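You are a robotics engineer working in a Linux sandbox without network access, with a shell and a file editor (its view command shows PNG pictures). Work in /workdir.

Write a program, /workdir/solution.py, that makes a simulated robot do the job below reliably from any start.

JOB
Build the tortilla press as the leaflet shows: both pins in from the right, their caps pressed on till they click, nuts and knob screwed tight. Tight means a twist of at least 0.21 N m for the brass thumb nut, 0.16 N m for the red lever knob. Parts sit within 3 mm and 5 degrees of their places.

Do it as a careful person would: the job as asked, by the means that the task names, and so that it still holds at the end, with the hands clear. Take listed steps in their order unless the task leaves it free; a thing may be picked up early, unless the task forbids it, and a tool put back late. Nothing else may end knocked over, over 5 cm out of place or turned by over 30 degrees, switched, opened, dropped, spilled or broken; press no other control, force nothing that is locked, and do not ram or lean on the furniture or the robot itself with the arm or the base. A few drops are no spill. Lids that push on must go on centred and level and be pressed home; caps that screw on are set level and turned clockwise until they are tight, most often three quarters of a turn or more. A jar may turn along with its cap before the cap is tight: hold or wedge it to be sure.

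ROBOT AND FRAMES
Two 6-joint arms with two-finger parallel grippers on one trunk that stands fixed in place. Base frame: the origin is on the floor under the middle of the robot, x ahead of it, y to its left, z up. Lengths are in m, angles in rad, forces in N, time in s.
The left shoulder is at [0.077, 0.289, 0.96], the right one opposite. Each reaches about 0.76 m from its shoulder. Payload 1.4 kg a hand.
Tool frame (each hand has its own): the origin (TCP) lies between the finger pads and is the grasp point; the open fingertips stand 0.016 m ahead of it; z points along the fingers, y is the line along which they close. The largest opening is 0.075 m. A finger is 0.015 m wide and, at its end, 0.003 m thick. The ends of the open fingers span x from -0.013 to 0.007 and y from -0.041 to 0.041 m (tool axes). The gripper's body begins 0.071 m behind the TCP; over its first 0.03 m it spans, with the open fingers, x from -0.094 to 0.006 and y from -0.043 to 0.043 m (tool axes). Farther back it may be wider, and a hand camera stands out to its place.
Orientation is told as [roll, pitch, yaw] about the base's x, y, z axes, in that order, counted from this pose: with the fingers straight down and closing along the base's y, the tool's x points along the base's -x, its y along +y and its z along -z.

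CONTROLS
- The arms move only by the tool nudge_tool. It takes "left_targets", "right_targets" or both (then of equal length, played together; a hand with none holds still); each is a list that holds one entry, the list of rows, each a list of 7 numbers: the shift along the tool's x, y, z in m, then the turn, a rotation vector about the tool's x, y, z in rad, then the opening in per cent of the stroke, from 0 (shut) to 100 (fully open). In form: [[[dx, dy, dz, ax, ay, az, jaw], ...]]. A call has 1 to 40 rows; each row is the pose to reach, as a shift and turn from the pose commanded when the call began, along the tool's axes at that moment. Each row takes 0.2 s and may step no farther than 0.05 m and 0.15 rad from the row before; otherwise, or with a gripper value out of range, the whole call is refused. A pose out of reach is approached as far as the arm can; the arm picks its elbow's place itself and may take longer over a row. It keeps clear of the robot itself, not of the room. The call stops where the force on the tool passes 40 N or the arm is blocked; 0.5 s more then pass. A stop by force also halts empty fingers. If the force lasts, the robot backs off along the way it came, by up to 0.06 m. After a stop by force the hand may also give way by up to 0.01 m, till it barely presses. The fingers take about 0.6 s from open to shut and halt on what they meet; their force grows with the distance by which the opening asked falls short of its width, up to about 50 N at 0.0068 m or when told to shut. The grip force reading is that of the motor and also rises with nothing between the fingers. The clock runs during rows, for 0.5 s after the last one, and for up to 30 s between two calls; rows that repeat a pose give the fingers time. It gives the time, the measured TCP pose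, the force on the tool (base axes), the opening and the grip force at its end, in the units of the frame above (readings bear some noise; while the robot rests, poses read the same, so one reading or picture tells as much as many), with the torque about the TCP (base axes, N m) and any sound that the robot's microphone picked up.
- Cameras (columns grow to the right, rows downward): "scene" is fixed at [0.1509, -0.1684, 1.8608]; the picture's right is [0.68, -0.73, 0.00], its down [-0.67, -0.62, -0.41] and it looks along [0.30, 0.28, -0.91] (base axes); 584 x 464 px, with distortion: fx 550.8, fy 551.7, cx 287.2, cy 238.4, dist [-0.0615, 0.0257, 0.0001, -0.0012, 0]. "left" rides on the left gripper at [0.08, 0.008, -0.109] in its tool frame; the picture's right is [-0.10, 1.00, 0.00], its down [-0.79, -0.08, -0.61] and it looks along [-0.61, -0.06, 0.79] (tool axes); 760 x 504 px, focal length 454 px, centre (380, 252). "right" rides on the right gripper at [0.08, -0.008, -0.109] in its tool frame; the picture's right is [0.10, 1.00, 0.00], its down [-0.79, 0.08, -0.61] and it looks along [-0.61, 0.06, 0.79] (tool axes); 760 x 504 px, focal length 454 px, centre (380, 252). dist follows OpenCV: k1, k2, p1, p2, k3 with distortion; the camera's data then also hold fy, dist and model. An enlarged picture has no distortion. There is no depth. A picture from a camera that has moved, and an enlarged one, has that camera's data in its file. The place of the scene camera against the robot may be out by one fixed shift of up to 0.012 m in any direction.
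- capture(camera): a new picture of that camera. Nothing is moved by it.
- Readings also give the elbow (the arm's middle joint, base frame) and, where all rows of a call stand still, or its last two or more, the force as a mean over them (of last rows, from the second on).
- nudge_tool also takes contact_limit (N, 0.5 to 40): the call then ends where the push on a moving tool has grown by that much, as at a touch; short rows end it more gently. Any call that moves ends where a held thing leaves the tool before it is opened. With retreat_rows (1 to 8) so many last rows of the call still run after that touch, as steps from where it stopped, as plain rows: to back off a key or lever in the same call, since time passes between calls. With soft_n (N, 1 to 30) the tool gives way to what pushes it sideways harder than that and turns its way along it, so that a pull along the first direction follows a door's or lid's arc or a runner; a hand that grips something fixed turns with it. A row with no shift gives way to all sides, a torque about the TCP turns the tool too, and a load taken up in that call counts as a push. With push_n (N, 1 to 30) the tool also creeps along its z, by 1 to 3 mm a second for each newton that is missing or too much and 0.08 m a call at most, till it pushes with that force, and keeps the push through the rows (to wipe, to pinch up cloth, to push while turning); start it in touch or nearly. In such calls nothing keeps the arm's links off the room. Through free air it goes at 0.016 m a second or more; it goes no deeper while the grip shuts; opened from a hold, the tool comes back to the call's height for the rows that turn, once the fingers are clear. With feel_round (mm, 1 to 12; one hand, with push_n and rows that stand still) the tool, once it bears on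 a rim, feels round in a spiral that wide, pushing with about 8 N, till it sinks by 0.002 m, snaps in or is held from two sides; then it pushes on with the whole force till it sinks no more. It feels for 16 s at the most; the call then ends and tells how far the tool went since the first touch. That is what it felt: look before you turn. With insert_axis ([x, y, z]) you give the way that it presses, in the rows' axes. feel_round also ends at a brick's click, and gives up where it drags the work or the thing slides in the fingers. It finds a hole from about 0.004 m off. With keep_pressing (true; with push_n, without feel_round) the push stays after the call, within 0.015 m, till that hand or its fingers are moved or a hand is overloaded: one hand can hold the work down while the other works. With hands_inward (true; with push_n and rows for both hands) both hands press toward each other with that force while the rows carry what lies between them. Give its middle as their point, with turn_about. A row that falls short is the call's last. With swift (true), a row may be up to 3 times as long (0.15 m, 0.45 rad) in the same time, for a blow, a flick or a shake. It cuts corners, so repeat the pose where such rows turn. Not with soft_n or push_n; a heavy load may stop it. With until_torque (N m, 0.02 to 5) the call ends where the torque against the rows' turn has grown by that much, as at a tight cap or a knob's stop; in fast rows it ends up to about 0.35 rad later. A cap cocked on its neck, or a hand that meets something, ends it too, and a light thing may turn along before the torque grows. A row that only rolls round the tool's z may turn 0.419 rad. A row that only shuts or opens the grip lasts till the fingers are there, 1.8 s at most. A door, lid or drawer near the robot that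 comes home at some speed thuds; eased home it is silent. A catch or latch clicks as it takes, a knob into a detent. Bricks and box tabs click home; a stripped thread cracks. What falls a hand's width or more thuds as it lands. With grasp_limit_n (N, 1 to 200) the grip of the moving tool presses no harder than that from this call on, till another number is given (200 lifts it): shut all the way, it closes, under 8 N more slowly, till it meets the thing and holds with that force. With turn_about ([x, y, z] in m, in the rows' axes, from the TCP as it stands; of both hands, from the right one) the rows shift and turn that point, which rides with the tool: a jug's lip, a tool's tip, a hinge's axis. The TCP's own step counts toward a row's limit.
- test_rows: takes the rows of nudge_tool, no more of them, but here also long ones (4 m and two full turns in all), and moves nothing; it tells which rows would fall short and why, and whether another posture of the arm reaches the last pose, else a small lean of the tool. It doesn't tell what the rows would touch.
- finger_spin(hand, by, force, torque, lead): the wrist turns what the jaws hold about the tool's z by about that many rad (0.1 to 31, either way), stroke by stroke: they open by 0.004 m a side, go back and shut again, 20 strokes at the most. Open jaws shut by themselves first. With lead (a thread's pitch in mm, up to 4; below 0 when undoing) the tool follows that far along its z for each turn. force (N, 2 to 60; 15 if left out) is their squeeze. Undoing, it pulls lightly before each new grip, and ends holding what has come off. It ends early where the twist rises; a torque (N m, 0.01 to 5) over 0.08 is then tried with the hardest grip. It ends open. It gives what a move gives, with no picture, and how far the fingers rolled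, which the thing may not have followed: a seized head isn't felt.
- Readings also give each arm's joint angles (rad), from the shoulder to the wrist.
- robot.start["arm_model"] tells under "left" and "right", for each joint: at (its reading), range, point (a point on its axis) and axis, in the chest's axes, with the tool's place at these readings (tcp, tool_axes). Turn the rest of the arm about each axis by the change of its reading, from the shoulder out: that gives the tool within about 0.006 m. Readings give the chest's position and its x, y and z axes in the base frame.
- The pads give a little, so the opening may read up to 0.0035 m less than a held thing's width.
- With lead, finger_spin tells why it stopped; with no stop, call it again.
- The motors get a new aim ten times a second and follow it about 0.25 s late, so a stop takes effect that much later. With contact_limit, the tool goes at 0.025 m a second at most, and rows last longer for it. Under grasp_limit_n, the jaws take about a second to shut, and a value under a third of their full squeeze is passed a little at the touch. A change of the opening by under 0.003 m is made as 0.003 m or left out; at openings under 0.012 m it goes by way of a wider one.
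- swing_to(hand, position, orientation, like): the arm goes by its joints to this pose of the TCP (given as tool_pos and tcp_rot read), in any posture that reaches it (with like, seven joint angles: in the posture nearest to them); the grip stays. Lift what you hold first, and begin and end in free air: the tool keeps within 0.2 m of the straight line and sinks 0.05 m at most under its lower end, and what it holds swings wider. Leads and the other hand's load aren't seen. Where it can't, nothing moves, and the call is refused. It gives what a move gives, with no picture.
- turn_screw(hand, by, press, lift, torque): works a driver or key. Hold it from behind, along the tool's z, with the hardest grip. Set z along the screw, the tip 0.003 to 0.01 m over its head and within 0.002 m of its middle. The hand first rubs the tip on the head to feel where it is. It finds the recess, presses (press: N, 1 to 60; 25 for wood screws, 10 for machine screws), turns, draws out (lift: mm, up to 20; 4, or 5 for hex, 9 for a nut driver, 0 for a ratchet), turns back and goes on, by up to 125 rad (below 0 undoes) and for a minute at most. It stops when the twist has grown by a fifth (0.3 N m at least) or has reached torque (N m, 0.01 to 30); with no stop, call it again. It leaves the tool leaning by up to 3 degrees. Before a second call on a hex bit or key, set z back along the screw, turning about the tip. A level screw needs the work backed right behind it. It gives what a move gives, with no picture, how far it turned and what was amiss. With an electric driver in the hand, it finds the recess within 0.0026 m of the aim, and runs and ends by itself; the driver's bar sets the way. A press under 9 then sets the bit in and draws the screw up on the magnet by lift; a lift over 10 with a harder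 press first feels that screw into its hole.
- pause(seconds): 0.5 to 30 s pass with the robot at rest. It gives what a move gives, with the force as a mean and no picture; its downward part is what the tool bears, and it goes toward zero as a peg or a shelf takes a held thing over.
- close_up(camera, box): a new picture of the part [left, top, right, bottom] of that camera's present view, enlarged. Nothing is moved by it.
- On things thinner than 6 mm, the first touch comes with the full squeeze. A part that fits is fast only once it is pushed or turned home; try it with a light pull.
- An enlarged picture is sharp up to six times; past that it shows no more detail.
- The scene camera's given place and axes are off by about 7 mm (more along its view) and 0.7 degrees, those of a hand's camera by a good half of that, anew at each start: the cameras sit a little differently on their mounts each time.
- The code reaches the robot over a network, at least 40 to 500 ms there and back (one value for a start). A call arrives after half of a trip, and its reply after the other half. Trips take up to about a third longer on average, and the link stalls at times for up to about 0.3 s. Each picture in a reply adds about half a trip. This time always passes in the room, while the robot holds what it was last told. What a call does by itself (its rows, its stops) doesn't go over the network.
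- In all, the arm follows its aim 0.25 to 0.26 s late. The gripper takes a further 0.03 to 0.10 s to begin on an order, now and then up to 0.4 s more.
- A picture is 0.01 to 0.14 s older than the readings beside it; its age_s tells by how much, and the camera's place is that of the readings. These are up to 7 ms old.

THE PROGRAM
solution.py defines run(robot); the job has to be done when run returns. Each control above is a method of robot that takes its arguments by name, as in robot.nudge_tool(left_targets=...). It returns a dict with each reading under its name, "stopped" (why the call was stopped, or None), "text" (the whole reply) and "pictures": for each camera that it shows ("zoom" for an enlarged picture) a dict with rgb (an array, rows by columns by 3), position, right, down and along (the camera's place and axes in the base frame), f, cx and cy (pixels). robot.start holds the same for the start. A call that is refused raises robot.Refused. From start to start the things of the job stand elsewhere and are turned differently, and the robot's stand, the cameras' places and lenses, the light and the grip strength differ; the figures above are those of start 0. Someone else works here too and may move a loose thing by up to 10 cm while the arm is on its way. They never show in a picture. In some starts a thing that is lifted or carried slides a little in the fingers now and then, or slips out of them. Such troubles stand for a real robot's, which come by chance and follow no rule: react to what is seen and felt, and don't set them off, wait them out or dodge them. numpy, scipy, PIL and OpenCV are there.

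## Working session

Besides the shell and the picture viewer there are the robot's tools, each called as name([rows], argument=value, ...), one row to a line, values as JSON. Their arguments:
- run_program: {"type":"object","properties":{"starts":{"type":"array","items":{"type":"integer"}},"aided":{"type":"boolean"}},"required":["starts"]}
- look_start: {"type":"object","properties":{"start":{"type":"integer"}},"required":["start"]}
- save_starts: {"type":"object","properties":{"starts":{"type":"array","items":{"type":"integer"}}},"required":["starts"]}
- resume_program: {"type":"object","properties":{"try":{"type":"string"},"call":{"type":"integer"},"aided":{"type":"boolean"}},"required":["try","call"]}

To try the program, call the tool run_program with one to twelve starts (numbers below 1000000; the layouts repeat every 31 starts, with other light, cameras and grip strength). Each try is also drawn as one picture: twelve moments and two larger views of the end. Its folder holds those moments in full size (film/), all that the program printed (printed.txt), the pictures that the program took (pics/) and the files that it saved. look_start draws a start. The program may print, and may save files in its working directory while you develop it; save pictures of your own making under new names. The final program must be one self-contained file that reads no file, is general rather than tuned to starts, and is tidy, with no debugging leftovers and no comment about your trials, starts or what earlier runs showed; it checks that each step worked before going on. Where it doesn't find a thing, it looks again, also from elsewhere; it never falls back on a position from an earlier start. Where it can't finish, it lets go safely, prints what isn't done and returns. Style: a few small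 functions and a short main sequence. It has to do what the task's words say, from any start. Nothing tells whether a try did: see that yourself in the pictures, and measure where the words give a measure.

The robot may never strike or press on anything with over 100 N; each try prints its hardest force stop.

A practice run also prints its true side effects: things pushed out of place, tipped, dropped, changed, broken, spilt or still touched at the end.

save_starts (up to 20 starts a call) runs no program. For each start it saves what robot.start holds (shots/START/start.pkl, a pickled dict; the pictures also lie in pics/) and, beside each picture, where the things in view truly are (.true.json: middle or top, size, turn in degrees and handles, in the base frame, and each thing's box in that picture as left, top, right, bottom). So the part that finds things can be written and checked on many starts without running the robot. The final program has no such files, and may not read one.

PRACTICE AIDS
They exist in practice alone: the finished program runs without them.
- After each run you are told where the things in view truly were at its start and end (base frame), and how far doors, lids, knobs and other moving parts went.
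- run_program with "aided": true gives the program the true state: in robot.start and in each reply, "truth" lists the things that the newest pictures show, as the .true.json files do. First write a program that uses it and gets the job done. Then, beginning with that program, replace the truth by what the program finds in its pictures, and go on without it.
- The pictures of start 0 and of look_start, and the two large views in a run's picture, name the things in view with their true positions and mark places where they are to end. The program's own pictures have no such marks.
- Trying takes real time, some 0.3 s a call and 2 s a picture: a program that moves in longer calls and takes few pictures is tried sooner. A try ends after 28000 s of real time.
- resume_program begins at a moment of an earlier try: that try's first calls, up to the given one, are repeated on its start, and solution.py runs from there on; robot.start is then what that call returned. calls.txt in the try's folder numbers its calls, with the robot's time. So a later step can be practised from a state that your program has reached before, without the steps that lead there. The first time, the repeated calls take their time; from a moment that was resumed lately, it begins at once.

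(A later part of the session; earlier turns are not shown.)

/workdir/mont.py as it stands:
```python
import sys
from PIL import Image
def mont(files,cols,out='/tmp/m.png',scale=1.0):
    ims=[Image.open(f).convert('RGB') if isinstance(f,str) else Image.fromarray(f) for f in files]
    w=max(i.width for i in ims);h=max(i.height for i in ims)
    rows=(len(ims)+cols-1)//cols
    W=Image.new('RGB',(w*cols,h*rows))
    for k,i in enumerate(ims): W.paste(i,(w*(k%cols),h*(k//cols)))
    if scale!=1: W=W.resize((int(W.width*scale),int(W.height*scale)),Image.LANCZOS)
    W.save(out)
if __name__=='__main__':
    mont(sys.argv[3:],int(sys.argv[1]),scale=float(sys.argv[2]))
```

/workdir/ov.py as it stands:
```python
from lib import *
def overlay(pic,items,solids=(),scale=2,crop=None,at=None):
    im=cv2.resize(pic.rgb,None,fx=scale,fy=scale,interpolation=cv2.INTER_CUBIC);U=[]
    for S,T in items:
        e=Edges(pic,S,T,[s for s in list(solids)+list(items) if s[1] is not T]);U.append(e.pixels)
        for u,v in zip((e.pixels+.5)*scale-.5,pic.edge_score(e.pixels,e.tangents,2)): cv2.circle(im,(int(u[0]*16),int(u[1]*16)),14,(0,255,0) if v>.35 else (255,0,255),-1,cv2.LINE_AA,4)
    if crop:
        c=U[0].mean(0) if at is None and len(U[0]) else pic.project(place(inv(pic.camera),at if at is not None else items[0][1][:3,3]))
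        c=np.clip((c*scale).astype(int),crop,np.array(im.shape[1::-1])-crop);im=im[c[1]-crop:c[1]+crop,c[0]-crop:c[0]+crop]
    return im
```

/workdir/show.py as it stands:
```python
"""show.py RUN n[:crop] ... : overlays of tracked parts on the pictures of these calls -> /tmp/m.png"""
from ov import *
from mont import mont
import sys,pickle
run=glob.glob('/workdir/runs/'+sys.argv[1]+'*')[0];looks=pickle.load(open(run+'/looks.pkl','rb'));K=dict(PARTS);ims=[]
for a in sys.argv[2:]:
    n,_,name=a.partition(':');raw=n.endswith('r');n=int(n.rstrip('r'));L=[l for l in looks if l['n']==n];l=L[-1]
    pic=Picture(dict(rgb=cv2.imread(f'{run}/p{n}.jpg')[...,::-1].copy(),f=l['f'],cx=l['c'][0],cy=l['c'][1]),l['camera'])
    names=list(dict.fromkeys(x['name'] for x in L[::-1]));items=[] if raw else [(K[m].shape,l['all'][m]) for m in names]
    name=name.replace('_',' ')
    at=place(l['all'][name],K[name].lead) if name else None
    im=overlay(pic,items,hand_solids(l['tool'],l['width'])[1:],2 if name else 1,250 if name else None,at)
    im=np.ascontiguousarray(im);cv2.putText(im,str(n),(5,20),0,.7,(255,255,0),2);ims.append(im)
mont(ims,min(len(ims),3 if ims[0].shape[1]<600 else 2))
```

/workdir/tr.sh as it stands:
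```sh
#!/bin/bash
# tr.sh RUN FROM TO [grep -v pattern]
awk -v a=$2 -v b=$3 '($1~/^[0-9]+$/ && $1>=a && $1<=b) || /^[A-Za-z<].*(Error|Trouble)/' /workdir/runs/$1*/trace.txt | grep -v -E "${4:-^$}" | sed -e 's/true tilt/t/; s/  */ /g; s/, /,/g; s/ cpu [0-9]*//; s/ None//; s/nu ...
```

```bash
cd /workdir && W=175 ./tr.sh 029_start46 255 345 'see . (base|plate)|park|settled' | head -120
```

```text
 255 573.3 . l 2 w16.7 g58.4 F[1.2,0.4,-0.6] T[0.02,0.02,-0.02] 
 255 573.3 > watch left seat of first cap
 256 579.8 . r 24 w33.8 g0.0 F[1.54,0.82,0.18] T[0.02,0.02,0.0] 
 257 579.8 see r first cap n71 sh0.76 m0.60 [ 0.1 -0.2 0.2] [-0.0 0.1 -0.0] err[5.4 0.6 0.4] t 90 yaw -179.0
 257 579.8 < watch [base,plate,first cap] offset [ 0.3 0.8 18.3] turn [ 0.1 -0.0 -0.0]
 258 581.1 . l 2 w16.7 g58.1 F[0.0,1.1,-1.2] T[0.02,-0.04,0.02] 
 258 581.1 < align offset [-0.3 -0.6 18.6] turn [ 0.1 0.1 -0.1]
 258 581.1 > regrasp seat of long pin [right]
 258 581.1 > take_hold right long pin
 259 584.9 . r 13 w33.8 g0.0 F[-0.52,-0.33,0.17] T[0.02,0.05,-0.01] 
 260 584.9 see r long pin n66 sh0.67 m0.55 [0.5 0.3 0.0] [-0.1 0.1 0.0] err[ 6.8 2.2 -0.5] t 90 yaw -178.0
 261 586.6 . r 3 w33.8 g0.1 F[-2.5,-0.3,0.6] T[0.03,0.04,0.0] 
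 262 586.6 see r long pin n65 sh0.62 m0.57 [-0.1 0.3 0.2] [-0.1 -0.1 -0.0] err[ 6.8 2.1 -0.4] t 90 yaw -178.0
 263 588.0 . r 2 w33.8 g0.0 F[-2.1,-0.2,0.6] T[-0.01,0.0,-0.01] 
 264 589.4 . r 4 w17.7 g58.1 F[0.2,0.03,0.97] T[-0.07,0.01,-0.07] 
 264 589.4 < regrasp right offset [-0.2 -0.1 -0.3] turn [ 0.0 -0.1 0.0]
 264 589.4 > peck left seat of first cap 4
 264 589.4 > align left seat of first cap 2
 265 589.4 NOT l base n146 sh0.62 m0.31 [-0.9 0.3 -1.1] [0.1 0.2 0.0] err[ 6.3 1.2 -0.7] t 0 yaw -88.0
 265 589.4 see l first cap n23 sh0.76 m0.55 [-0.1 -0.1 -0.1] [ 0.0 -0.0 0.0] err[ 5.6 1.3 -0.6] t 90 yaw -179.0
 265 589.4 > watch left seat of first cap
 265 589.4 < watch [] offset [-0.1 -0.8 15.8] turn [ 0.2 0.0 -0.0]
 266 590.7 . l 2 w16.7 g57.2 F[1.4,-0.2,-1.3] T[-0.02,-0.03,-0.01] 
 266 590.7 > watch left seat of first cap
 266 590.7 < watch [] offset [-0.2 0.4 16.1] turn [ 0.2 -0.1 0.1]
 267 591.8 . l 2 w16.7 g58.1 F[1.35,0.0,-0.77] T[0.0,0.0,0.04] 
 267 591.8 > watch left seat of first cap
 267 591.8 < watch [] offset [-0.2 0.4 16.1] turn [ 0.2 -0.1 0.1]
 268 592.8 . l 2 w16.7 g58.2 F[1.34,-0.25,-0.3] T[0.02,-0.02,0.03] 
 268 592.8 > watch left seat of first cap
 268 592.8 < watch [] offset [-0.2 0.4 16.1] turn [ 0.2 -0.1 0.1]
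 269 593.9 . l 2 w16.7 g58.0 F[1.28,-0.09,-0.66] T[0.06,0.02,0.02] 
 269 593.9 < align offset [-0.2 0.4 16.1] turn [ 0.2 -0.1 0.1]
 270 594.9 . l 2 w16.7 g57.7 F[0.3,0.1,0.4] T[0.0,0.02,0.01] 
 271 595.9 . l 2 w16.7 g58.2 F[-1.1,-0.6,-0.2] T[0.01,-0.01,0.02] 
 272 596.9 . l 2 w16.7 g58.4 F[-2.0,0.6,-0.6] T[-0.01,0.01,0.02] 
 273 597.9 . l 2 w16.7 g58.2 F[0.2,0.1,-0.1] T[0.0,0.02,0.0] 
 273 597.9 > drive left seat of first cap 4
 274 599.0 . l 2 w16.7 g57.9 F[-0.3,0.5,0.8] T[0.02,0.01,-0.01] 
 275 600.0 . l 2 w16.7 g57.7 F[-1.0,0.5,-0.4] T[-0.01,-0.01,-0.07] 
 276 601.0 . l 2 w16.7 g57.5 F[-3.1,1.5,-0.2] T[0.0,0.03,-0.05] 
 277 602.0 . l 2 w16.7 g57.1 F[0.4,2.4,0.5] T[-0.01,0.0,-0.05] 
 278 603.1 . l 2 w16.7 g58.2 F[-1.7,2.1,0.1] T[0.02,-0.06,0.03] 
 279 604.1 . l 2 w16.7 g58.0 F[1.7,2.0,0.3] T[0.01,0.03,-0.01] 
 280 605.1 . l 2 w16.7 g58.8 F[-0.9,4.5,0.4] T[-0.01,-0.01,-0.07] 
 281 606.2 . l 2 w16.7 g58.0 F[-1.4,4.4,-0.2] T[0.04,0.01,-0.02] 
 282 607.2 . l 2 w16.7 g58.4 F[1.0,6.0,0.2] T[0.04,0.05,0.03] 
 282 607.2 < drive False offset [ 1.4 -1.3 2.6] turn [-0.3 -0.9 -0.1]
 283 607.2 see l first cap n24 sh0.76 m0.52 [-0.1 -0.1 0.0] [-0.1 0.1 0.0] err[ 4.6 -1.0 -0.1] t 90 yaw -177.0
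 283 607.2 < peck offset [ 2.0 -3.0 1.7] turn [ 0.0 -0.5 -0.2]
 283 607.2 > press_together left seat of first cap
 284 608.8 . r 3 w17.7 g57.7 F[-2.9,-5.2,3.3] T[-0.08,-0.03,0.16] 
 285 610.0 . l 3 w16.4 g57.7 F[2.6,3.7,-0.8] T[0.01,-0.03,0.02] 
 286 611.2 . r 3 w17.7 g58.0 F[-1.4,-4.7,0.6] T[-0.1,-0.03,-0.04] 
 287 612.5 . l 3 w16.4 g57.6 F[0.8,4.5,-0.7] T[0.05,0.01,0.0] 
 288 613.9 . r 3 w17.7 g58.0 F[-0.7,-7.5,1.0] T[-0.14,0.02,0.08] 
 289 615.1 . l 3 w16.4 g58.2 F[0.1,8.1,-0.8] T[0.09,-0.04,-0.03] 
 290 616.3 . r 3 w17.7 g57.5 F[1.2,-9.3,0.8] T[-0.19,0.04,0.02] 
 291 617.5 . l 3 w16.4 g58.2 F[-2.6,10.7,-1.3] T[0.15,-0.02,-0.04] 
 292 618.8 . r 3 w17.7 g58.3 F[-0.7,-11.4,0.5] T[-0.16,0.01,0.03] 
 293 620.0 . l 3 w16.4 g58.1 F[0.3,13.3,-1.3] T[0.12,0.01,-0.03] 
 294 621.2 . r 3 w17.7 g58.1 F[0.7,-14.7,2.1] T[-0.18,-0.03,0.14] 
 295 622.5 . l 3 w16.4 g58.0 F[0.3,16.9,-0.7] T[0.21,0.02,-0.03] 
 296 623.7 . r 3 w17.7 g58.0 F[0.3,-17.2,1.6] T[-0.3,0.01,0.15] 
 297 624.9 . l 3 w16.4 g58.2 F[-1.7,18.1,-2.7] T[0.25,-0.03,-0.04] 
 298 626.1 . r 3 w17.7 g57.3 F[-1.3,-19.2,-1.2] T[-0.39,-0.03,0.05] 
 299 627.4 . l 3 w16.4 g58.2 F[0.9,20.3,-0.7] T[0.26,-0.01,-0.01] 
 300 628.6 . r 3 w17.7 g58.2 F[-3.1,-21.3,-0.5] T[-0.24,-0.03,0.06] 
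 301 629.8 . l 3 w16.4 g57.9 F[-4.4,24.7,-2.2] T[0.29,-0.04,-0.05] 
 302 630.8 . l 2 w16.4 g58.6 F[-1.1,22.0,-0.1] T[0.25,0.0,-0.07] 
 303 631.9 . r 2 w17.7 g57.8 F[0.6,-21.7,-0.2] T[-0.08,0.01,-0.04] 
 304 632.9 . l 2 w16.4 g58.3 F[0.3,18.2,0.2] T[0.15,-0.01,-0.03] 
 305 633.9 . r 2 w17.7 g58.5 F[1.8,-17.5,2.3] T[-0.26,-0.03,-0.15] 
 306 634.9 . l 2 w16.4 g58.2 F[-2.5,15.6,-0.4] T[0.06,-0.01,-0.03] 
 307 636.0 . r 2 w17.7 g58.1 F[-0.9,-15.3,-0.1] T[-0.05,-0.03,-0.06] 
 308 637.0 . l 2 w16.4 g57.7 F[-2.5,11.8,-0.1] T[0.06,-0.01,-0.06] 
 309 638.0 . r 2 w17.7 g57.9 F[1.2,-10.0,-0.2] T[-0.03,0.03,-0.11] 
 310 639.1 . l 2 w16.4 g58.0 F[-1.4,8.3,-0.5] T[0.03,-0.05,-0.04] 
 311 640.1 . r 2 w17.7 g57.8 F[-1.9,-6.1,0.4] T[-0.08,-0.02,-0.12] 
 312 641.2 . l 2 w16.4 g58.6 F[-1.2,4.3,-0.9] T[0.02,0.01,-0.02] 
 313 642.2 . r 2 w17.7 g58.2 F[-1.7,-3.6,-0.1] T[-0.03,-0.01,-0.12] 
 314 643.2 . l 2 w16.4 g57.7 F[-0.5,0.5,0.1] T[-0.03,-0.02,-0.02] 
 315 644.2 . r 2 w17.7 g58.0 F[0.8,-0.2,0.5] T[-0.05,0.0,-0.16] 
 315 644.2 < press_together offset [ 0.6 -3.2 9.3] turn [ 1.7 -2.6 0.2]
 315 644.2 > let_go left long pin
 316 645.3 . l 2 w16.4 g57.6 F[-1.3,0.7,-0.4] T[0.0,-0.03,-0.01] 
 317 646.7 . l 4 w33.5 g0.1 F[-1.37,-0.02,0.2] T[0.03,0.0,0.01] 
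 318 648.3 . l 5 w33.5 g0.1 F[2.2,0.3,0.4] T[0.02,-0.01,-0.03] 
 319 649.3 . r 2 w17.7 g58.0 F[2.0,-0.5,2.8] T[-0.1,-0.01,-0.16] 
 320 650.4 . r 2 w17.7 g57.8 F[0.1,-1.8,0.2] T[-0.05,-0.02,-0.13] 
 320 650.4 > let_go right
 321 651.4 . r 2 w17.7 g58.4 F[-1.8,0.2,0.2] T[-0.07,-0.02,0.0] 
 322 652.8 . r 4 w34.7 g0.1 F[0.72,0.0,-0.25] T[-0.02,-0.01,0.01] 
 323 654.5 . r 5 w34.7 g0.1 F[2.1,0.0,0.0] T[0.01,-0.01,-0.02] 
 323 654.5 < press_cap offset [ 0.1 -3.9 9.6] turn [ 1.9 -2.8 0.2]
 323 654.5 < fit_cap TROUBLE the first cap has not clicked
 323 654.5 PRINT first cap: the first cap has not clicked 
 323 654.5 == checkpoint trouble
 323 654.5 > free_hands seat of first cap
 323 654.5 < free_hands offset [ 0.1 -3.9 9.6] turn [ 1.9 -2.8 0.2]
 323 654.5 > locate base
 323 654.5 > inspect base
 324 661.4 . r 31 w34.7 g0.1 F[0.82,-0.59,0.28] T[0.01,-0.04,-0.02] 
 325 666.3 . l 18 w33.5 g0.0 F[0.76,-0.37,0.23] T[-0.04,-0.02,-0.01] 
 327 672.8 . l 24 w33.5 g0.0 F[0.11,-0.25,0.58] T[-0.03,-0.04,-0.04] 
 328 672.8 < inspect True
 328 672.8 > locate first cap
 328 672.8 > inspect first cap
 329 678.4 . l 20 w33.5 g0.1 F[-0.49,0.17,-0.1] T[0.0,-0.03,0.0] 
 330 678.4 NOT l first cap n82 sh0.62 m0.25 [ 1.0 0.5 -3.8] [ 1.1 -2.1 -0.0] err[ 5.6 8.6 33.5] t 88 yaw 179.0
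 331 685.6 . l 29 w33.5 g0.1 F[0.35,-0.18,-0.3] T[-0.04,-0.01,0.01] 
 332 685.6 see l first cap n57 sh0.56 m0.41 [-2.5 -4.7 -0.6] [-0.1 0.8 0.0] err[ 8.5 7.7 37.7] t 88 yaw 179.0
 333 694.0 . l 33 w33.5 g0.0 F[0.28,0.12,0.02] T[-0.02,-0.01,0.01] 
 334 694.0 NOT l first cap n94 sh0.63 m0.29 [-1.0 -0.9 2.8] [ 0.3 -1.2 -0.0] err[ 8.5 7.5 37.7] t 88 yaw 179.0
 335 702.7 . l 36 w33.5 g0.0 F[-0.04,-0.02,0.5] T[-0.02,0.03,-0.03] 
 336 702.7 NOT l first cap n56 sh0.55 m0.21 [-0.7 -0.6 -0.5] [ 0.0 1.6 -0.0] err[ 8.6 7.4 37.7] t 88 yaw 179.0
 337 712.0 . l 38 w33.5 g0.1 F[-0.95,0.18,-0.04] T[-0.01,0.01,-0.03] 
 338 712.0 NOT l first cap n92 sh0.57 m0.29 [-0.2 -0.3 1.1] [ 0.2 -1.0 -0.0] err[ 8.6 7.3 37.6] t 88 yaw 179.0
 338 712.0 < inspect False
 338 712.0 > hunt first cap
```

View /workdir/runs/029_start46/film.png

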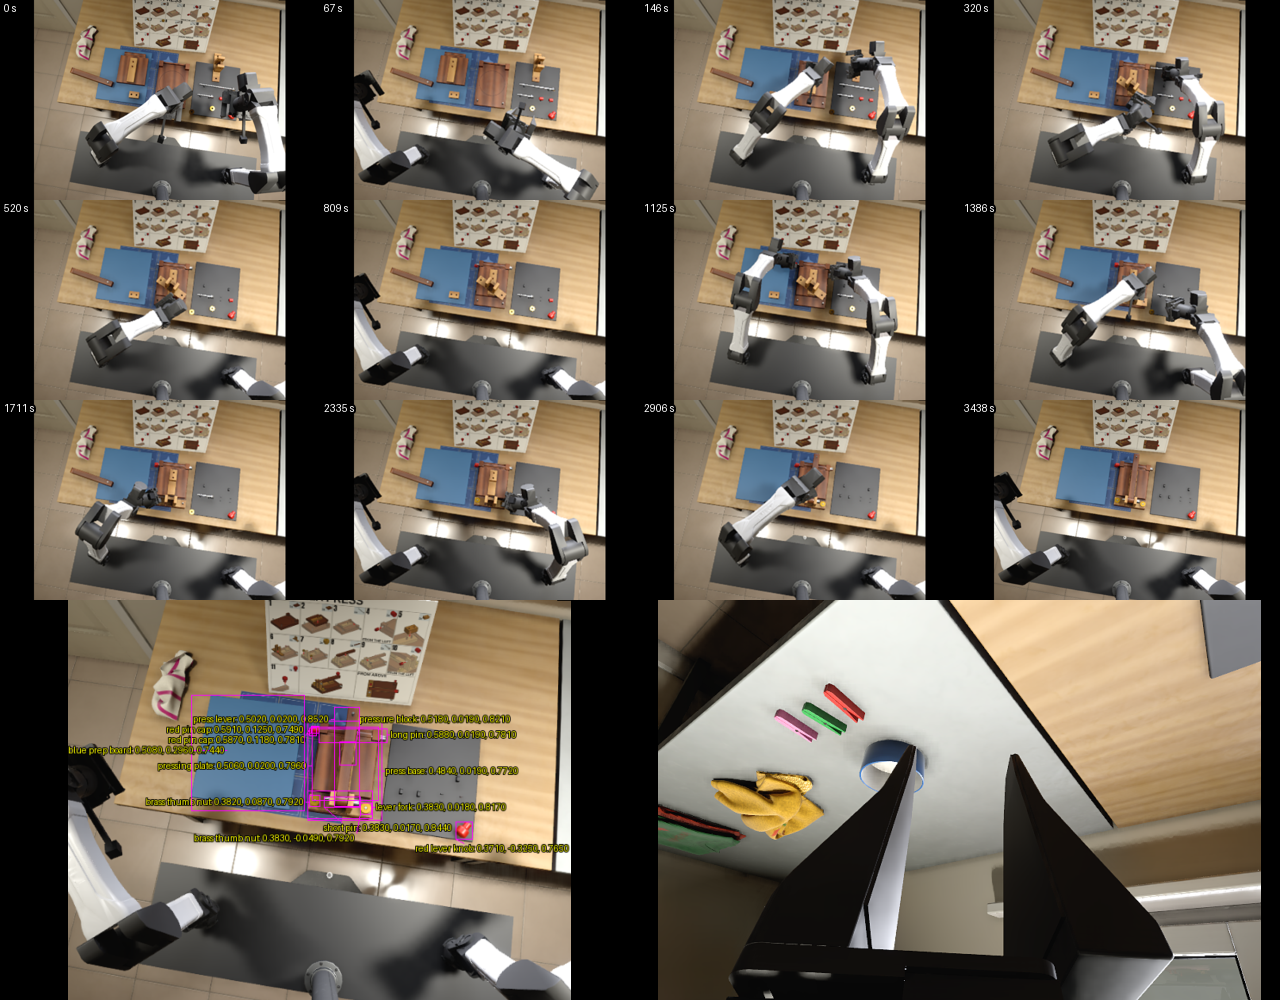

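```bash
cd /workdir && W=175 ./tr.sh 029_start46 225 258 'park|settled' | head -70; python show.py 029_start46 257:first_cap 265:first_cap 283:first_cap 257r:first_cap 265r:first_cap 283r:first_cap
```

```text
 225 520.0 . l 35 w55.8 g0.2 F[0.4,-1.07,-0.36] T[-0.03,0.0,0.04] 
 226 520.0 see l base n410 sh0.73 m0.58 [ 0.6 -1.9 1.4] [-0.2 -0.1 0.0] err[ 6.4 1.2 -0.6] t 0 yaw -88.0
 226 520.0 > recheck left first cap
 226 520.0 < recheck False
 226 520.0 see l first cap n57 sh0.73 m0.68 [-0.9 -0.4 -0.3] [-0.7 0.4 -0.0] err[6.8 0.7 0.2] t 88 yaw -145.0
 226 520.0 < inspect True
 226 520.0 < locate
 226 520.0 > make_room first cap [,,]
 226 520.0 > plan_fetch first cap [station(left)]
 226 520.0 < plan_fetch [[[station(left),station(left)],]]
 226 520.0 < make_room [[[station(left),station(left)],]]
 226 520.0 > pick_up first cap station(left)
 226 520.0 > take_hold left first cap
 227 525.3 . l 16 w33.8 g0.1 F[0.04,-0.34,1.03] T[0.0,0.0,0.0] 
 228 525.3 see l base n256 sh0.76 m0.58 [ 0.2 -0.8 0.1] [-0.1 0.1 0.0] err[ 6.4 1.3 -0.6] t 0 yaw -88.0
 228 525.3 see l plate n299 sh0.67 m0.48 [ 0.7 -1.0 -1.1] [-0.1 0.1 0.0] err[ 6.4 1.1 -1.1] t 0 yaw -88.0
 228 525.3 see l first cap n57 sh0.75 m0.52 [ 0.2 0.0 -0.1] [ 0.1 -0.2 -0.0] err[6.9 0.7 0.0] t 88 yaw -145.0
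 229 526.9 . l 3 w33.8 g0.2 F[0.1,0.4,0.7] T[0.01,0.01,0.01] 
 230 527.9 . l 2 w33.8 g0.0 F[-0.6,1.2,1.0] T[-0.01,0.03,-0.01] 
 231 527.9 see l base n242 sh0.75 m0.51 [-0.0 -0.8 0.3] [-0.1 0.0 0.0] err[ 6.4 1.2 -0.7] t 0 yaw -88.0
 231 527.9 see l plate n193 sh0.71 m0.55 [ 0.7 -0.6 -0.0] [-0.0 -0.1 0.0] err[ 6.4 1.0 -1.0] t 0 yaw -88.0
 231 527.9 see l first cap n57 sh0.74 m0.69 [0.1 0.1 0.0] [-0.0 -0.4 0.0] err[6.8 0.6 0.0] t 88 yaw -145.0
 232 529.3 . l 2 w33.8 g0.0 F[-0.1,1.1,0.7] T[-0.01,0.02,-0.02] 
 233 530.7 . l 4 w16.7 g57.8 F[-0.26,0.26,0.12] T[0.01,-0.01,-0.01] 
 234 532.2 . l 4 w16.7 g58.2 F[-0.1,-1.2,-0.3] T[-0.05,-0.01,-0.02] 
 235 533.6 . l 4 w16.7 g57.7 F[-0.3,0.7,-1.2] T[-0.03,0.0,0.01] 
 235 533.6 < fetch station(left)
 235 533.6 > carry station(left)
 236 533.6 see l base n264 sh0.72 m0.54 [ 0.9 -1.0 0.8] [-0.1 -0.2 -0.1] err[ 6.4 1.2 -0.7] t 0 yaw -88.0
 236 533.6 see l plate n208 sh0.66 m0.48 [ 0.2 0.2 -0.2] [0.0 0.1 0.1] err[ 6.4 1.1 -1.0] t 0 yaw -88.0
 236 533.6 see l first cap n23 sh0.77 m0.67 [0.2 0.4 0.3] [ 0.4 0.0 -0.0] err[6.6 0.5 0.4] t 89 yaw -147.0
 237 541.8 . l 33 w16.7 g58.2 F[-2.0,0.04,0.54] T[-0.01,0.0,0.0] 
 237 541.8 < carry
 237 541.8 > align left seat of first cap 2
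 238 541.8 see l base n161 sh0.64 m0.36 [-1.0 1.0 -2.9] [ 0.3 -0.0 -0.2] err[ 6.1 1.5 -0.7] t 0 yaw -88.0
 238 541.8 see l plate n153 sh0.69 m0.53 [ 0.6 -0.8 2.1] [0.1 0.2 0.1] err[ 6.4 1.3 -0.4] t 0 yaw -88.0
 238 541.8 see l first cap n23 sh0.76 m0.56 [-0.0 0.1 0.0] [ 0.1 -0.0 0.0] err[ 5.2 -0.6 -0.1] t 89 yaw -178.0
 238 541.8 > watch left seat of first cap
 239 551.1 . r 35 w33.8 g0.0 F[-1.99,-0.38,-0.8] T[-0.02,-0.01,-0.03] 
 240 551.1 see r base n73 sh0.76 m0.69 [-1.4 0.7 0.2] [0.1 0.1 0.2] err[ 6.4 1.4 -0.7] t 0 yaw -88.0
 240 551.1 see r plate n273 sh0.76 m0.59 [ 0.0 -0.4 -0.3] [0.0 0.1 0.0] err[ 6.4 1.0 -0.6] t 0 yaw -88.0
 240 551.1 see r first cap n83 sh0.75 m0.65 [ 0.1 -0.1 0.5] [ 0.1 -0.9 0.0] err[ 5.2 -0.5 1.0] t 89 yaw -178.0
 240 551.1 < watch [base,plate,first cap] offset [-3.1 -2.5 31.0] turn [ 0.3 -0.4 -0.3]
 241 552.5 . l 2 w16.7 g58.0 F[1.1,0.7,0.2] T[0.01,-0.02,0.0] 
 242 553.5 . l 2 w16.7 g58.5 F[-0.3,-0.1,-0.2] T[0.01,0.01,0.0] 
 243 554.5 . l 2 w16.7 g57.7 F[1.0,0.2,0.2] T[-0.01,0.0,-0.01] 
 244 555.6 . l 2 w16.7 g58.1 F[0.5,-0.9,0.4] T[0.01,0.02,0.02] 
 244 555.6 > watch left seat of first cap
 245 558.9 . r 8 w33.8 g0.1 F[-2.39,-1.61,-0.14] T[-0.02,0.03,0.0] 
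 246 558.9 see r base n80 sh0.72 m0.60 [-0.1 -0.6 0.2] [-0.1 -0.0 0.1] err[ 6.3 1.3 -0.7] t 0 yaw -88.0
 246 558.9 see r plate n249 sh0.74 m0.63 [ 0.1 -0.1 -0.2] [0.1 0.0 0.0] err[ 6.4 0.9 -0.6] t 0 yaw -88.0
 246 558.9 see r first cap n72 sh0.69 m0.50 [-0.0 0.0 0.5] [ 0.0 0.1 -0.0] err[ 5.3 -0.6 0.2] t 90 yaw -178.0
 246 558.9 < watch [base,plate,first cap] offset [ 0.3 1.0 19.0] turn [0.2 0.1 0.0]
 247 560.3 . l 2 w16.7 g58.5 F[-1.4,-0.6,-1.3] T[0.06,-0.03,-0.01] 
 248 561.3 . l 2 w16.7 g57.8 F[0.9,-0.5,0.1] T[0.02,-0.01,0.01] 
 249 562.3 . l 2 w16.7 g58.0 F[0.4,-0.1,-0.2] T[0.02,0.01,-0.03] 
 249 562.3 > watch left seat of first cap
 250 568.9 . r 24 w33.8 g0.1 F[-0.66,-0.12,0.31] T[-0.04,-0.04,0.01] 
 251 568.9 see r base n59 sh0.77 m0.77 [ 0.5 -0.2 0.3] [ 0.1 -0.0 -0.1] err[ 6.3 1.3 -0.7] t 0 yaw -88.0
 251 568.9 see r plate n358 sh0.74 m0.67 [ 0.1 0.1 -0.4] [0.1 0.0 0.1] err[ 6.4 0.9 -0.6] t 0 yaw -88.0
 251 568.9 see r first cap n80 sh0.75 m0.67 [0.5 0.7 1.1] [ 0.1 -0.6 0.0] err[ 5.1 0.8 -0.1] t 90 yaw -178.0
 251 568.9 < watch [base,plate,first cap] offset [ 0.6 1.3 19.4] turn [ 0.3 -0.2 0.2]
 252 570.3 . l 2 w16.7 g58.0 F[1.6,0.0,-0.5] T[0.01,0.03,-0.03] 
 253 571.3 . l 2 w16.7 g57.6 F[-0.7,-0.4,-1.3] T[-0.01,0.04,-0.03] 
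 254 572.3 . l 2 w16.7 g58.5 F[0.2,-0.6,0.3] T[0.0,0.03,-0.04] 
 255 573.3 . l 2 w16.7 g58.4 F[1.2,0.4,-0.6] T[0.02,0.02,-0.02] 
 255 573.3 > watch left seat of first cap
 256 579.8 . r 24 w33.8 g0.0 F[1.54,0.82,0.18] T[0.02,0.02,0.0] 
 257 579.8 see r base n79 sh0.74 m0.60 [-0.6 0.9 0.6] [0.1 0.0 0.1] err[ 6.3 1.3 -0.7] t 0 yaw -88.0
 257 579.8 see r plate n277 sh0.73 m0.65 [-0.1 -0.2 0.1] [ 0.0 0.0 -0.0] err[ 6.4 0.8 -0.7] t 0 yaw -88.0
```

View /tmp/m.png

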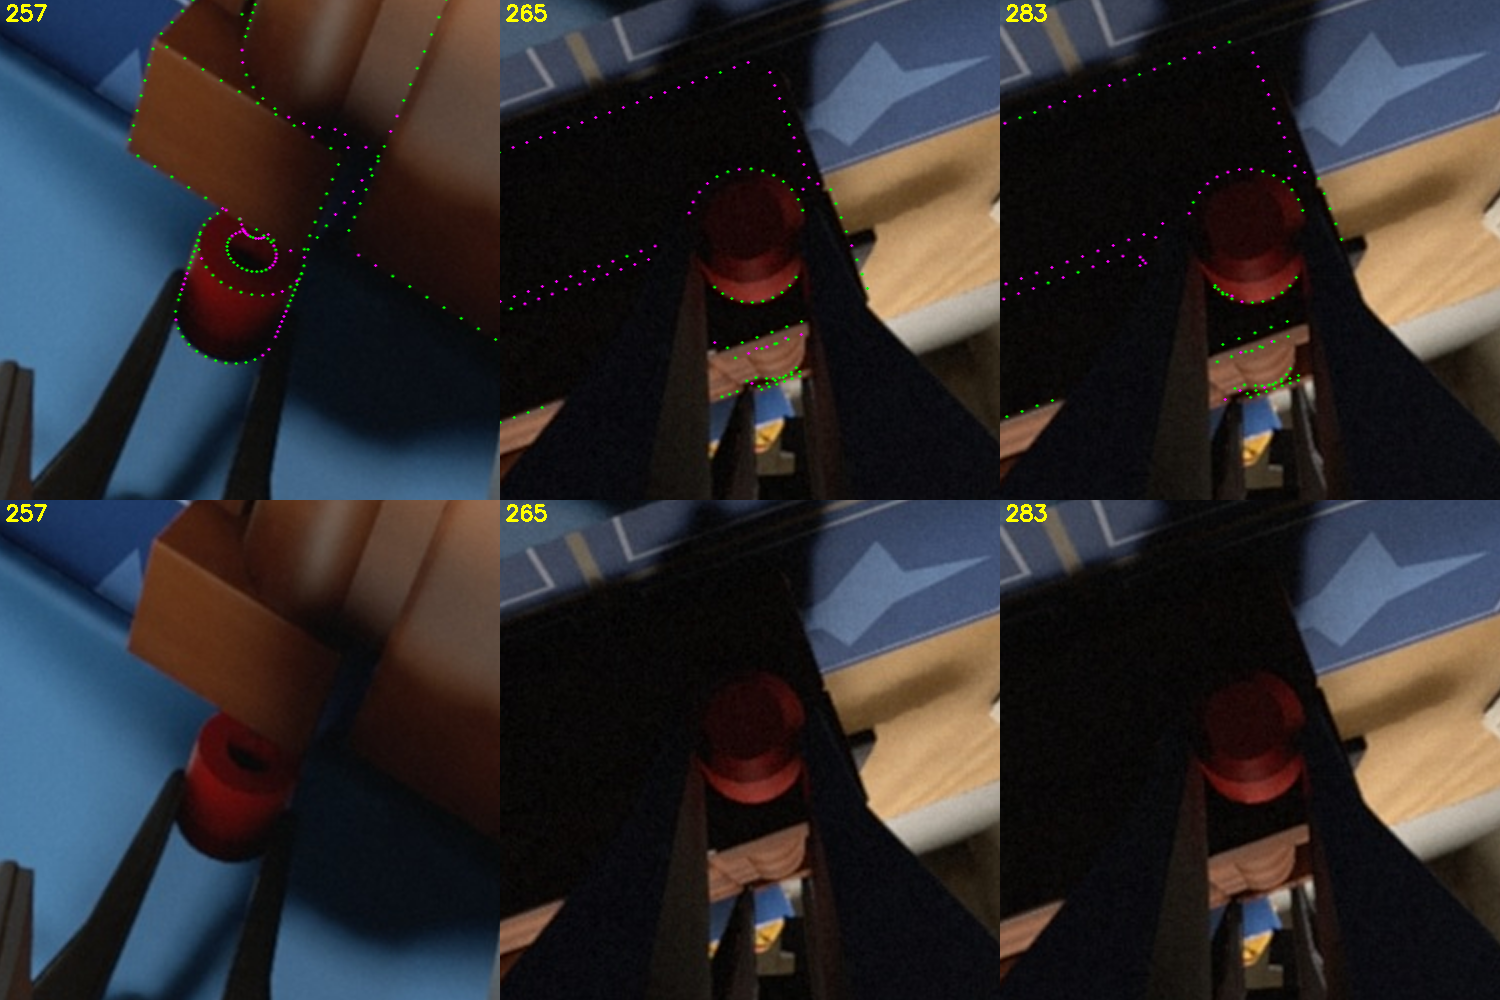

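```bash
cd /workdir && W=165 ./tr.sh 029_start32 195 240 'see . (base|plate)|park|settled|recheck' | head -60; echo ......; W=165 ./tr.sh 029_start32 285 462 'see . (base|plate)|park|settled|recheck|watch| \. [lr] [0-9]' | head -70
```

```text
 195 413.8 . l 2 w18.0 g54.0 F[-0.8,0.4,-1.1] T[0.01,0.04,0.02] 
 196 414.7 . l 2 w18.0 g53.8 F[-1.5,0.3,-1.3] T[0.1,0.01,-0.02] 
 197 415.7 . l 2 w18.0 g54.0 F[-0.1,0.4,-0.9] T[0.06,0.0,0.01] 
 198 416.6 . l 2 w18.0 g53.6 F[-0.8,0.9,-1.0] T[0.15,-0.04,-0.04] 
 199 417.6 . l 2 w18.0 g54.1 F[-0.1,1.4,-2.1] T[0.0,-0.02,0.02] 
 200 418.5 . l 2 w18.0 g53.6 F[-0.9,0.8,-1.7] T[0.0,-0.02,-0.01] 
 201 419.5 . l 2 w18.0 g53.9 F[-1.1,2.2,-3.1] T[-0.14,0.0,0.01] 
 202 420.5 . l 2 w18.0 g54.1 F[-0.2,0.2,0.2] T[0.05,0.0,-0.01] 
 203 421.4 . l 2 w18.0 g53.6 F[-1.3,2.6,-1.6] T[-0.15,0.0,0.02] 
 204 422.4 . l 2 w18.0 g53.7 F[-0.5,1.7,-3.2] T[0.04,-0.04,0.01] 
 205 423.5 . l 2 w18.0 g53.9 F[0.0,0.7,-4.2] T[0.17,0.03,-0.05] 
 206 424.7 . l 2 w18.0 g53.9 F[-0.5,2.3,-3.6] T[0.06,0.02,-0.04] 
 207 425.6 . l 2 w18.0 g54.3 F[-1.9,1.1,-2.6] T[-0.02,0.0,-0.02] 
 208 426.6 . l 2 w18.0 g53.4 F[0.4,0.3,-2.8] T[0.16,0.0,-0.02] 
 209 427.6 . l 2 w18.0 g54.2 F[-0.3,1.4,-2.7] T[0.09,-0.01,-0.01] 
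 210 428.5 . l 2 w18.0 g54.5 F[-0.3,2.4,-4.1] T[-0.06,-0.01,-0.07] 
 211 429.5 . l 2 w18.0 g53.6 F[-1.3,1.8,-2.1] T[0.04,-0.04,0.0] 
 212 430.4 . l 2 w18.0 g54.2 F[-1.0,1.7,-2.5] T[0.02,-0.02,0.02] 
 213 431.4 . l 2 w18.0 g54.1 F[-1.4,0.6,-1.8] T[0.05,-0.02,-0.02] 
 214 432.4 . l 2 w18.0 g53.9 F[-0.9,2.7,-4.0] T[-0.15,0.01,-0.01] 
 215 433.3 . l 2 w18.0 g54.2 F[1.9,0.4,-1.9] T[0.16,0.03,0.0] 
 216 434.3 . l 2 w18.0 g54.0 F[-2.1,0.8,-4.3] T[0.12,-0.03,0.03] 
 217 435.2 . l 2 w18.0 g54.2 F[0.7,0.6,-3.2] T[0.12,0.03,0.0] 
 218 436.2 . l 2 w18.0 g53.4 F[-1.0,1.4,-3.5] T[0.13,0.02,-0.05] 
 218 436.2 < drive True offset [ 1.8 0.5 -0.3] turn [-0.1 -0.6 0.0]
 218 436.2 > let_go left base
 219 437.1 . l 2 w18.0 g54.1 F[-1.8,-0.2,-4.4] T[-0.14,0.01,0.04] 
 220 438.9 . l 4 w35.1 g0.1 F[0.04,-0.02,-1.46] T[0.05,-0.02,0.0] 
 221 440.5 . l 5 w35.1 g0.0 F[0.1,-0.1,-1.0] T[0.0,0.02,0.0] 
 221 440.5 < fit_pin offset [2.9 0.9 0.4] turn [-0.2 -1.0 0.0]
 221 440.5 > verify seat of long pin
 221 440.5 > inspect long pin
 222 446.0 . l 22 w35.1 g0.1 F[-0.7,0.26,0.14] T[0.04,0.03,-0.01] 
 223 446.0 see l long pin n72 sh0.62 m0.50 [ 1.1 -0.5 0.8] [1.2 0.6 0.0] err[1.0 2.1 1.0] t 90 yaw -1.0
 224 452.5 . l 24 w35.1 g0.0 F[-0.34,-0.04,0.51] T[0.02,-0.02,0.01] 
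 225 452.5 see l long pin n67 sh0.67 m0.63 [-0.5 -0.5 -0.5] [ 0.2 -0.3 -0.0] err[1.4 2.0 1.2] t 90 yaw -1.0
 225 452.5 < inspect True
 225 452.5 < verify TROUBLE the long pin is not home
 225 452.5 PRINT long pin: the long pin is not home 
 225 452.5 == checkpoint trouble
 225 452.5 > free_hands seat of long pin
 225 452.5 < free_hands offset [2.7 3.8 0.9] turn [ 1.0 -0.7 0.0]
 225 452.5 > locate base
 225 452.5 > inspect base
 226 457.1 . l 16 w35.1 g0.1 F[0.1,-0.04,-0.6] T[-0.03,-0.03,-0.03] 
 228 463.9 . l 27 w35.1 g0.1 F[0.07,1.48,-0.08] T[-0.02,0.03,0.0] 
 229 463.9 < inspect True
 229 463.9 > locate long pin
 229 463.9 > inspect long pin
 230 468.5 . l 17 w35.1 g0.1 F[0.11,-0.61,-0.27] T[0.02,-0.02,-0.01] 
 231 468.5 see l long pin n79 sh0.77 m0.49 [ 0.0 -0.0 -0.1] [-0.9 -0.1 0.0] err[2.2 1.9 0.6] t 90 yaw -1.0
 232 475.8 . l 30 w35.1 g0.0 F[0.21,-0.05,0.36] T[0.0,0.01,0.0] 
 233 475.8 see l long pin n62 sh0.78 m0.58 [ 0.5 -0.1 0.2] [-0.1 0.9 0.0] err[2.5 1.9 1.5] t 90 yaw -1.0
 233 475.8 < inspect True
 233 475.8 > fit_pin seat of long pin
 233 475.8 < fit_pin offset [1.3 1.5 0.9] turn [ 0.3 -0.3 0.0]
 233 475.8 > verify seat of long pin
 233 475.8 > inspect long pin
 234 480.5 . l 16 w35.1 g0.0 F[-0.44,0.73,0.18] T[0.01,0.01,0.02] 
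 235 480.5 see l long pin n64 sh0.68 m0.52 [-0.1 0.5 0.3] [-0.1 -0.1 0.0] err[2.4 2.0 1.5] t 90 yaw -1.0
......
 285 583.2 . r 2 w16.8 g54.5 F[-0.2,1.2,-0.6] T[-0.02,-0.03,0.02] 
 286 584.2 . r 2 w16.8 g53.9 F[0.7,-0.1,-0.8] T[0.0,-0.02,-0.05] 
 287 585.2 . r 2 w16.8 g53.8 F[0.0,-0.7,0.4] T[0.0,0.0,-0.05] 
 288 586.1 . r 2 w16.8 g53.7 F[-0.18,-0.98,0.59] T[0.0,-0.01,0.01] 
 289 587.1 . r 2 w16.8 g54.1 F[-0.1,-0.2,-0.8] T[0.02,-0.03,0.03] 
 289 587.1 < align offset [-0.0 -0.4 16.0] turn [-0.2 -0.1 -0.2]
 290 588.0 . r 2 w16.8 g54.0 F[0.6,-1.1,0.9] T[0.0,-0.02,0.0] 
 290 588.0 > drive right seat of first cap 4
 291 589.0 . r 2 w16.8 g53.8 F[0.2,-1.3,0.0] T[-0.01,-0.02,-0.02] 
 292 590.0 . r 2 w16.8 g54.2 F[-1.4,-1.5,0.2] T[0.01,0.01,-0.01] 
 293 590.9 . r 2 w16.8 g54.2 F[-0.6,-1.4,0.4] T[0.02,0.01,0.01] 
 294 591.9 . r 2 w16.8 g54.0 F[-1.5,-3.3,2.4] T[0.06,-0.01,0.05] 
 295 592.8 . r 2 w16.8 g54.2 F[-1.6,-2.4,3.3] T[-0.01,0.01,0.08] 
 296 593.8 . r 2 w16.8 g53.6 F[-4.5,-3.6,4.1] T[0.09,0.03,0.11] 
 297 594.8 . r 2 w16.8 g54.2 F[-2.2,-1.8,0.8] T[-0.04,-0.03,0.01] 
 297 594.8 < drive False offset [0.3 0.0 5.5] turn [-0.7 -1.0 0.0]
 298 594.8 see r first cap n27 sh0.79 m0.73 [ 0.6 -0.0 -0.3] [ 0.1 -0.1 -0.0] err[4.1 3.8 1.9] t 89 yaw 177.0
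 299 596.2 . r 3 w16.8 g54.4 F[-0.9,0.3,-0.4] T[-0.02,-0.01,-0.04] 
 299 596.2 > align right seat of first cap 1
 300 596.2 see r long pin n53 sh0.74 m0.38 [ 0.1 -0.1 -0.2] [-0.2 0.1 -0.0] err[3.2 3.2 1.4] t 90 yaw -1.0
 300 596.2 see r first cap n28 sh0.75 m0.65 [ 0.3 -0.0 -0.2] [ 0.1 -0.1 -0.0] err[4.1 3.3 1.4] t 90 yaw 179.0
 301 597.5 . r 2 w16.8 g54.1 F[0.2,0.5,-0.3] T[-0.03,0.0,-0.03] 
 302 598.5 . r 2 w16.8 g53.7 F[-0.3,0.1,0.5] T[0.0,-0.04,0.0] 
 303 599.4 . r 2 w16.8 g54.4 F[-0.21,-0.3,-0.68] T[-0.03,-0.01,-0.03] 
 304 600.4 . r 2 w16.8 g53.7 F[-0.08,0.14,-0.23] T[0.0,-0.03,-0.01] 
 304 600.4 < align offset [ 0.6 0.3 16.1] turn [0.3 0.0 0.1]
 305 601.3 . r 2 w16.8 g53.5 F[-0.2,-0.9,0.0] T[0.0,-0.03,0.01] 
 306 602.3 . r 2 w16.8 g53.9 F[0.3,0.3,0.6] T[-0.03,-0.02,-0.04] 
 306 602.3 > drive right seat of first cap 4
 307 603.3 . r 2 w16.8 g54.2 F[-0.8,-0.8,0.3] T[0.0,-0.02,0.04] 
 308 604.2 . r 2 w16.8 g53.9 F[-0.2,-2.4,-0.4] T[0.04,0.04,0.01] 
 309 605.2 . r 2 w16.8 g54.1 F[1.0,-1.6,0.1] T[-0.01,0.0,0.01] 
 310 606.1 . r 2 w16.8 g53.9 F[0.0,-0.1,-0.4] T[-0.01,-0.01,-0.05] 
 311 607.1 . r 2 w16.8 g54.4 F[-0.4,-2.2,-0.1] T[0.01,0.03,0.02] 
 312 608.0 . r 2 w16.8 g54.3 F[-1.6,-2.8,-1.4] T[0.03,-0.02,0.07] 
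 312 608.0 < drive False offset [ 0.1 -0.4 5.2] turn [-0.4 -0.4 -0.4]
 313 608.0 see r first cap n27 sh0.80 m0.74 [ 0.5 -0.0 -0.3] [ 0.0 -0.1 -0.0] err[3.5 4.3 1.2] t 90 yaw 179.0
 314 609.5 . r 3 w16.8 g53.8 F[-0.3,-0.3,-0.7] T[-0.02,0.0,-0.01] 
 314 609.5 > align right seat of first cap 1
 315 609.5 see r long pin n36 sh0.76 m0.45 [ 0.0 -0.4 0.1] [-0.1 0.1 -0.0] err[3.5 4.0 1.4] t 90 yaw -1.0
 315 609.5 see r first cap n27 sh0.79 m0.76 [ 0.3 -0.0 -0.2] [ 0.0 -0.3 -0.0] err[4.5 3.5 1.5] t 91 yaw 180.0
 316 610.8 . r 2 w16.8 g54.0 F[0.7,0.6,-1.1] T[0.0,0.0,-0.02] 
 317 611.7 . r 2 w16.8 g53.7 F[0.32,0.79,-0.75] T[0.0,0.02,-0.02] 
 318 612.7 . r 2 w16.8 g53.8 F[-0.3,1.2,0.1] T[0.04,-0.02,0.01] 
 319 613.6 . r 2 w16.8 g53.8 F[0.2,1.4,-0.3] T[0.04,-0.04,-0.01] 
 320 614.6 . r 2 w16.8 g54.1 F[0.3,1.7,-0.4] T[-0.02,-0.02,-0.03] 
 321 615.5 . r 2 w16.8 g54.2 F[0.12,0.58,-0.28] T[0.02,-0.01,-0.01] 
 321 615.5 < align offset [-0.2 -0.3 16.0] turn [-0.2 0.0 -0.1]
 322 616.5 . r 2 w16.8 g53.7 F[-0.1,-0.7,0.2] T[0.05,0.01,0.0] 
 323 617.5 . r 2 w16.8 g53.6 F[-1.0,-0.5,0.2] T[0.0,0.03,0.01] 
 323 617.5 > drive right seat of first cap 4
 324 618.4 . r 2 w16.8 g53.5 F[-0.2,-1.7,0.1] T[-0.03,0.01,0.01] 
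 325 619.4 . r 2 w16.8 g54.3 F[-0.9,-1.7,0.4] T[0.03,0.04,-0.01] 
 326 620.3 . r 2 w16.8 g53.6 F[-1.3,-2.7,2.3] T[0.03,0.01,0.03] 
 327 621.3 . r 2 w16.8 g53.9 F[-1.4,-1.7,0.0] T[-0.01,-0.02,-0.01] 
 328 622.2 . r 2 w16.8 g54.1 F[-2.5,-2.9,0.1] T[0.0,-0.03,0.03] 
 328 622.2 < drive False offset [ 1.0 -0.3 6.7] turn [-0.5 -0.8 -0.5]
 329 622.2 see r first cap n27 sh0.80 m0.74 [ 0.3 -0.0 -0.2] [-0.0 -0.0 -0.0] err[4.3 4.1 0.9] t 90 yaw 178.0
 330 623.7 . r 3 w16.8 g54.4 F[0.3,0.7,-1.2] T[-0.02,0.01,-0.02] 
 330 623.7 > align right seat of first cap 1
 331 623.7 see r long pin n54 sh0.75 m0.36 [ 0.0 -0.5 0.2] [-0.1 0.1 -0.0] err[3.9 4.0 1.4] t 90 yaw -1.0
 331 623.7 see r first cap n27 sh0.80 m0.77 [ 0.2 -0.0 -0.1] [ 0.0 -0.2 -0.0] err[5.0 4.4 0.8] t 90 yaw 180.0
 332 625.0 . r 2 w16.8 g53.7 F[0.3,0.5,0.0] T[0.01,-0.01,0.02] 
 333 625.9 . r 2 w16.8 g53.8 F[0.3,0.6,-0.1] T[-0.01,-0.01,0.01] 
 334 626.9 . r 2 w16.8 g53.7 F[0.0,0.8,0.0] T[-0.03,0.01,0.03] 
 335 627.8 . r 2 w16.8 g54.3 F[-0.1,-1.3,0.8] T[-0.03,0.01,0.0] 
 336 628.8 . r 2 w16.8 g53.8 F[-0.2,-0.7,1.1] T[-0.01,-0.01,0.03] 
 337 629.8 . r 2 w16.8 g53.9 F[-0.36,-0.56,0.39] T[0.0,0.01,-0.01] 
 337 629.8 < align offset [ 0.4 -0.0 16.0] turn [-0.2 0.3 -0.1]
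 338 630.7 . r 2 w16.8 g54.2 F[-0.7,-0.8,0.0] T[0.01,0.03,0.04] 
```

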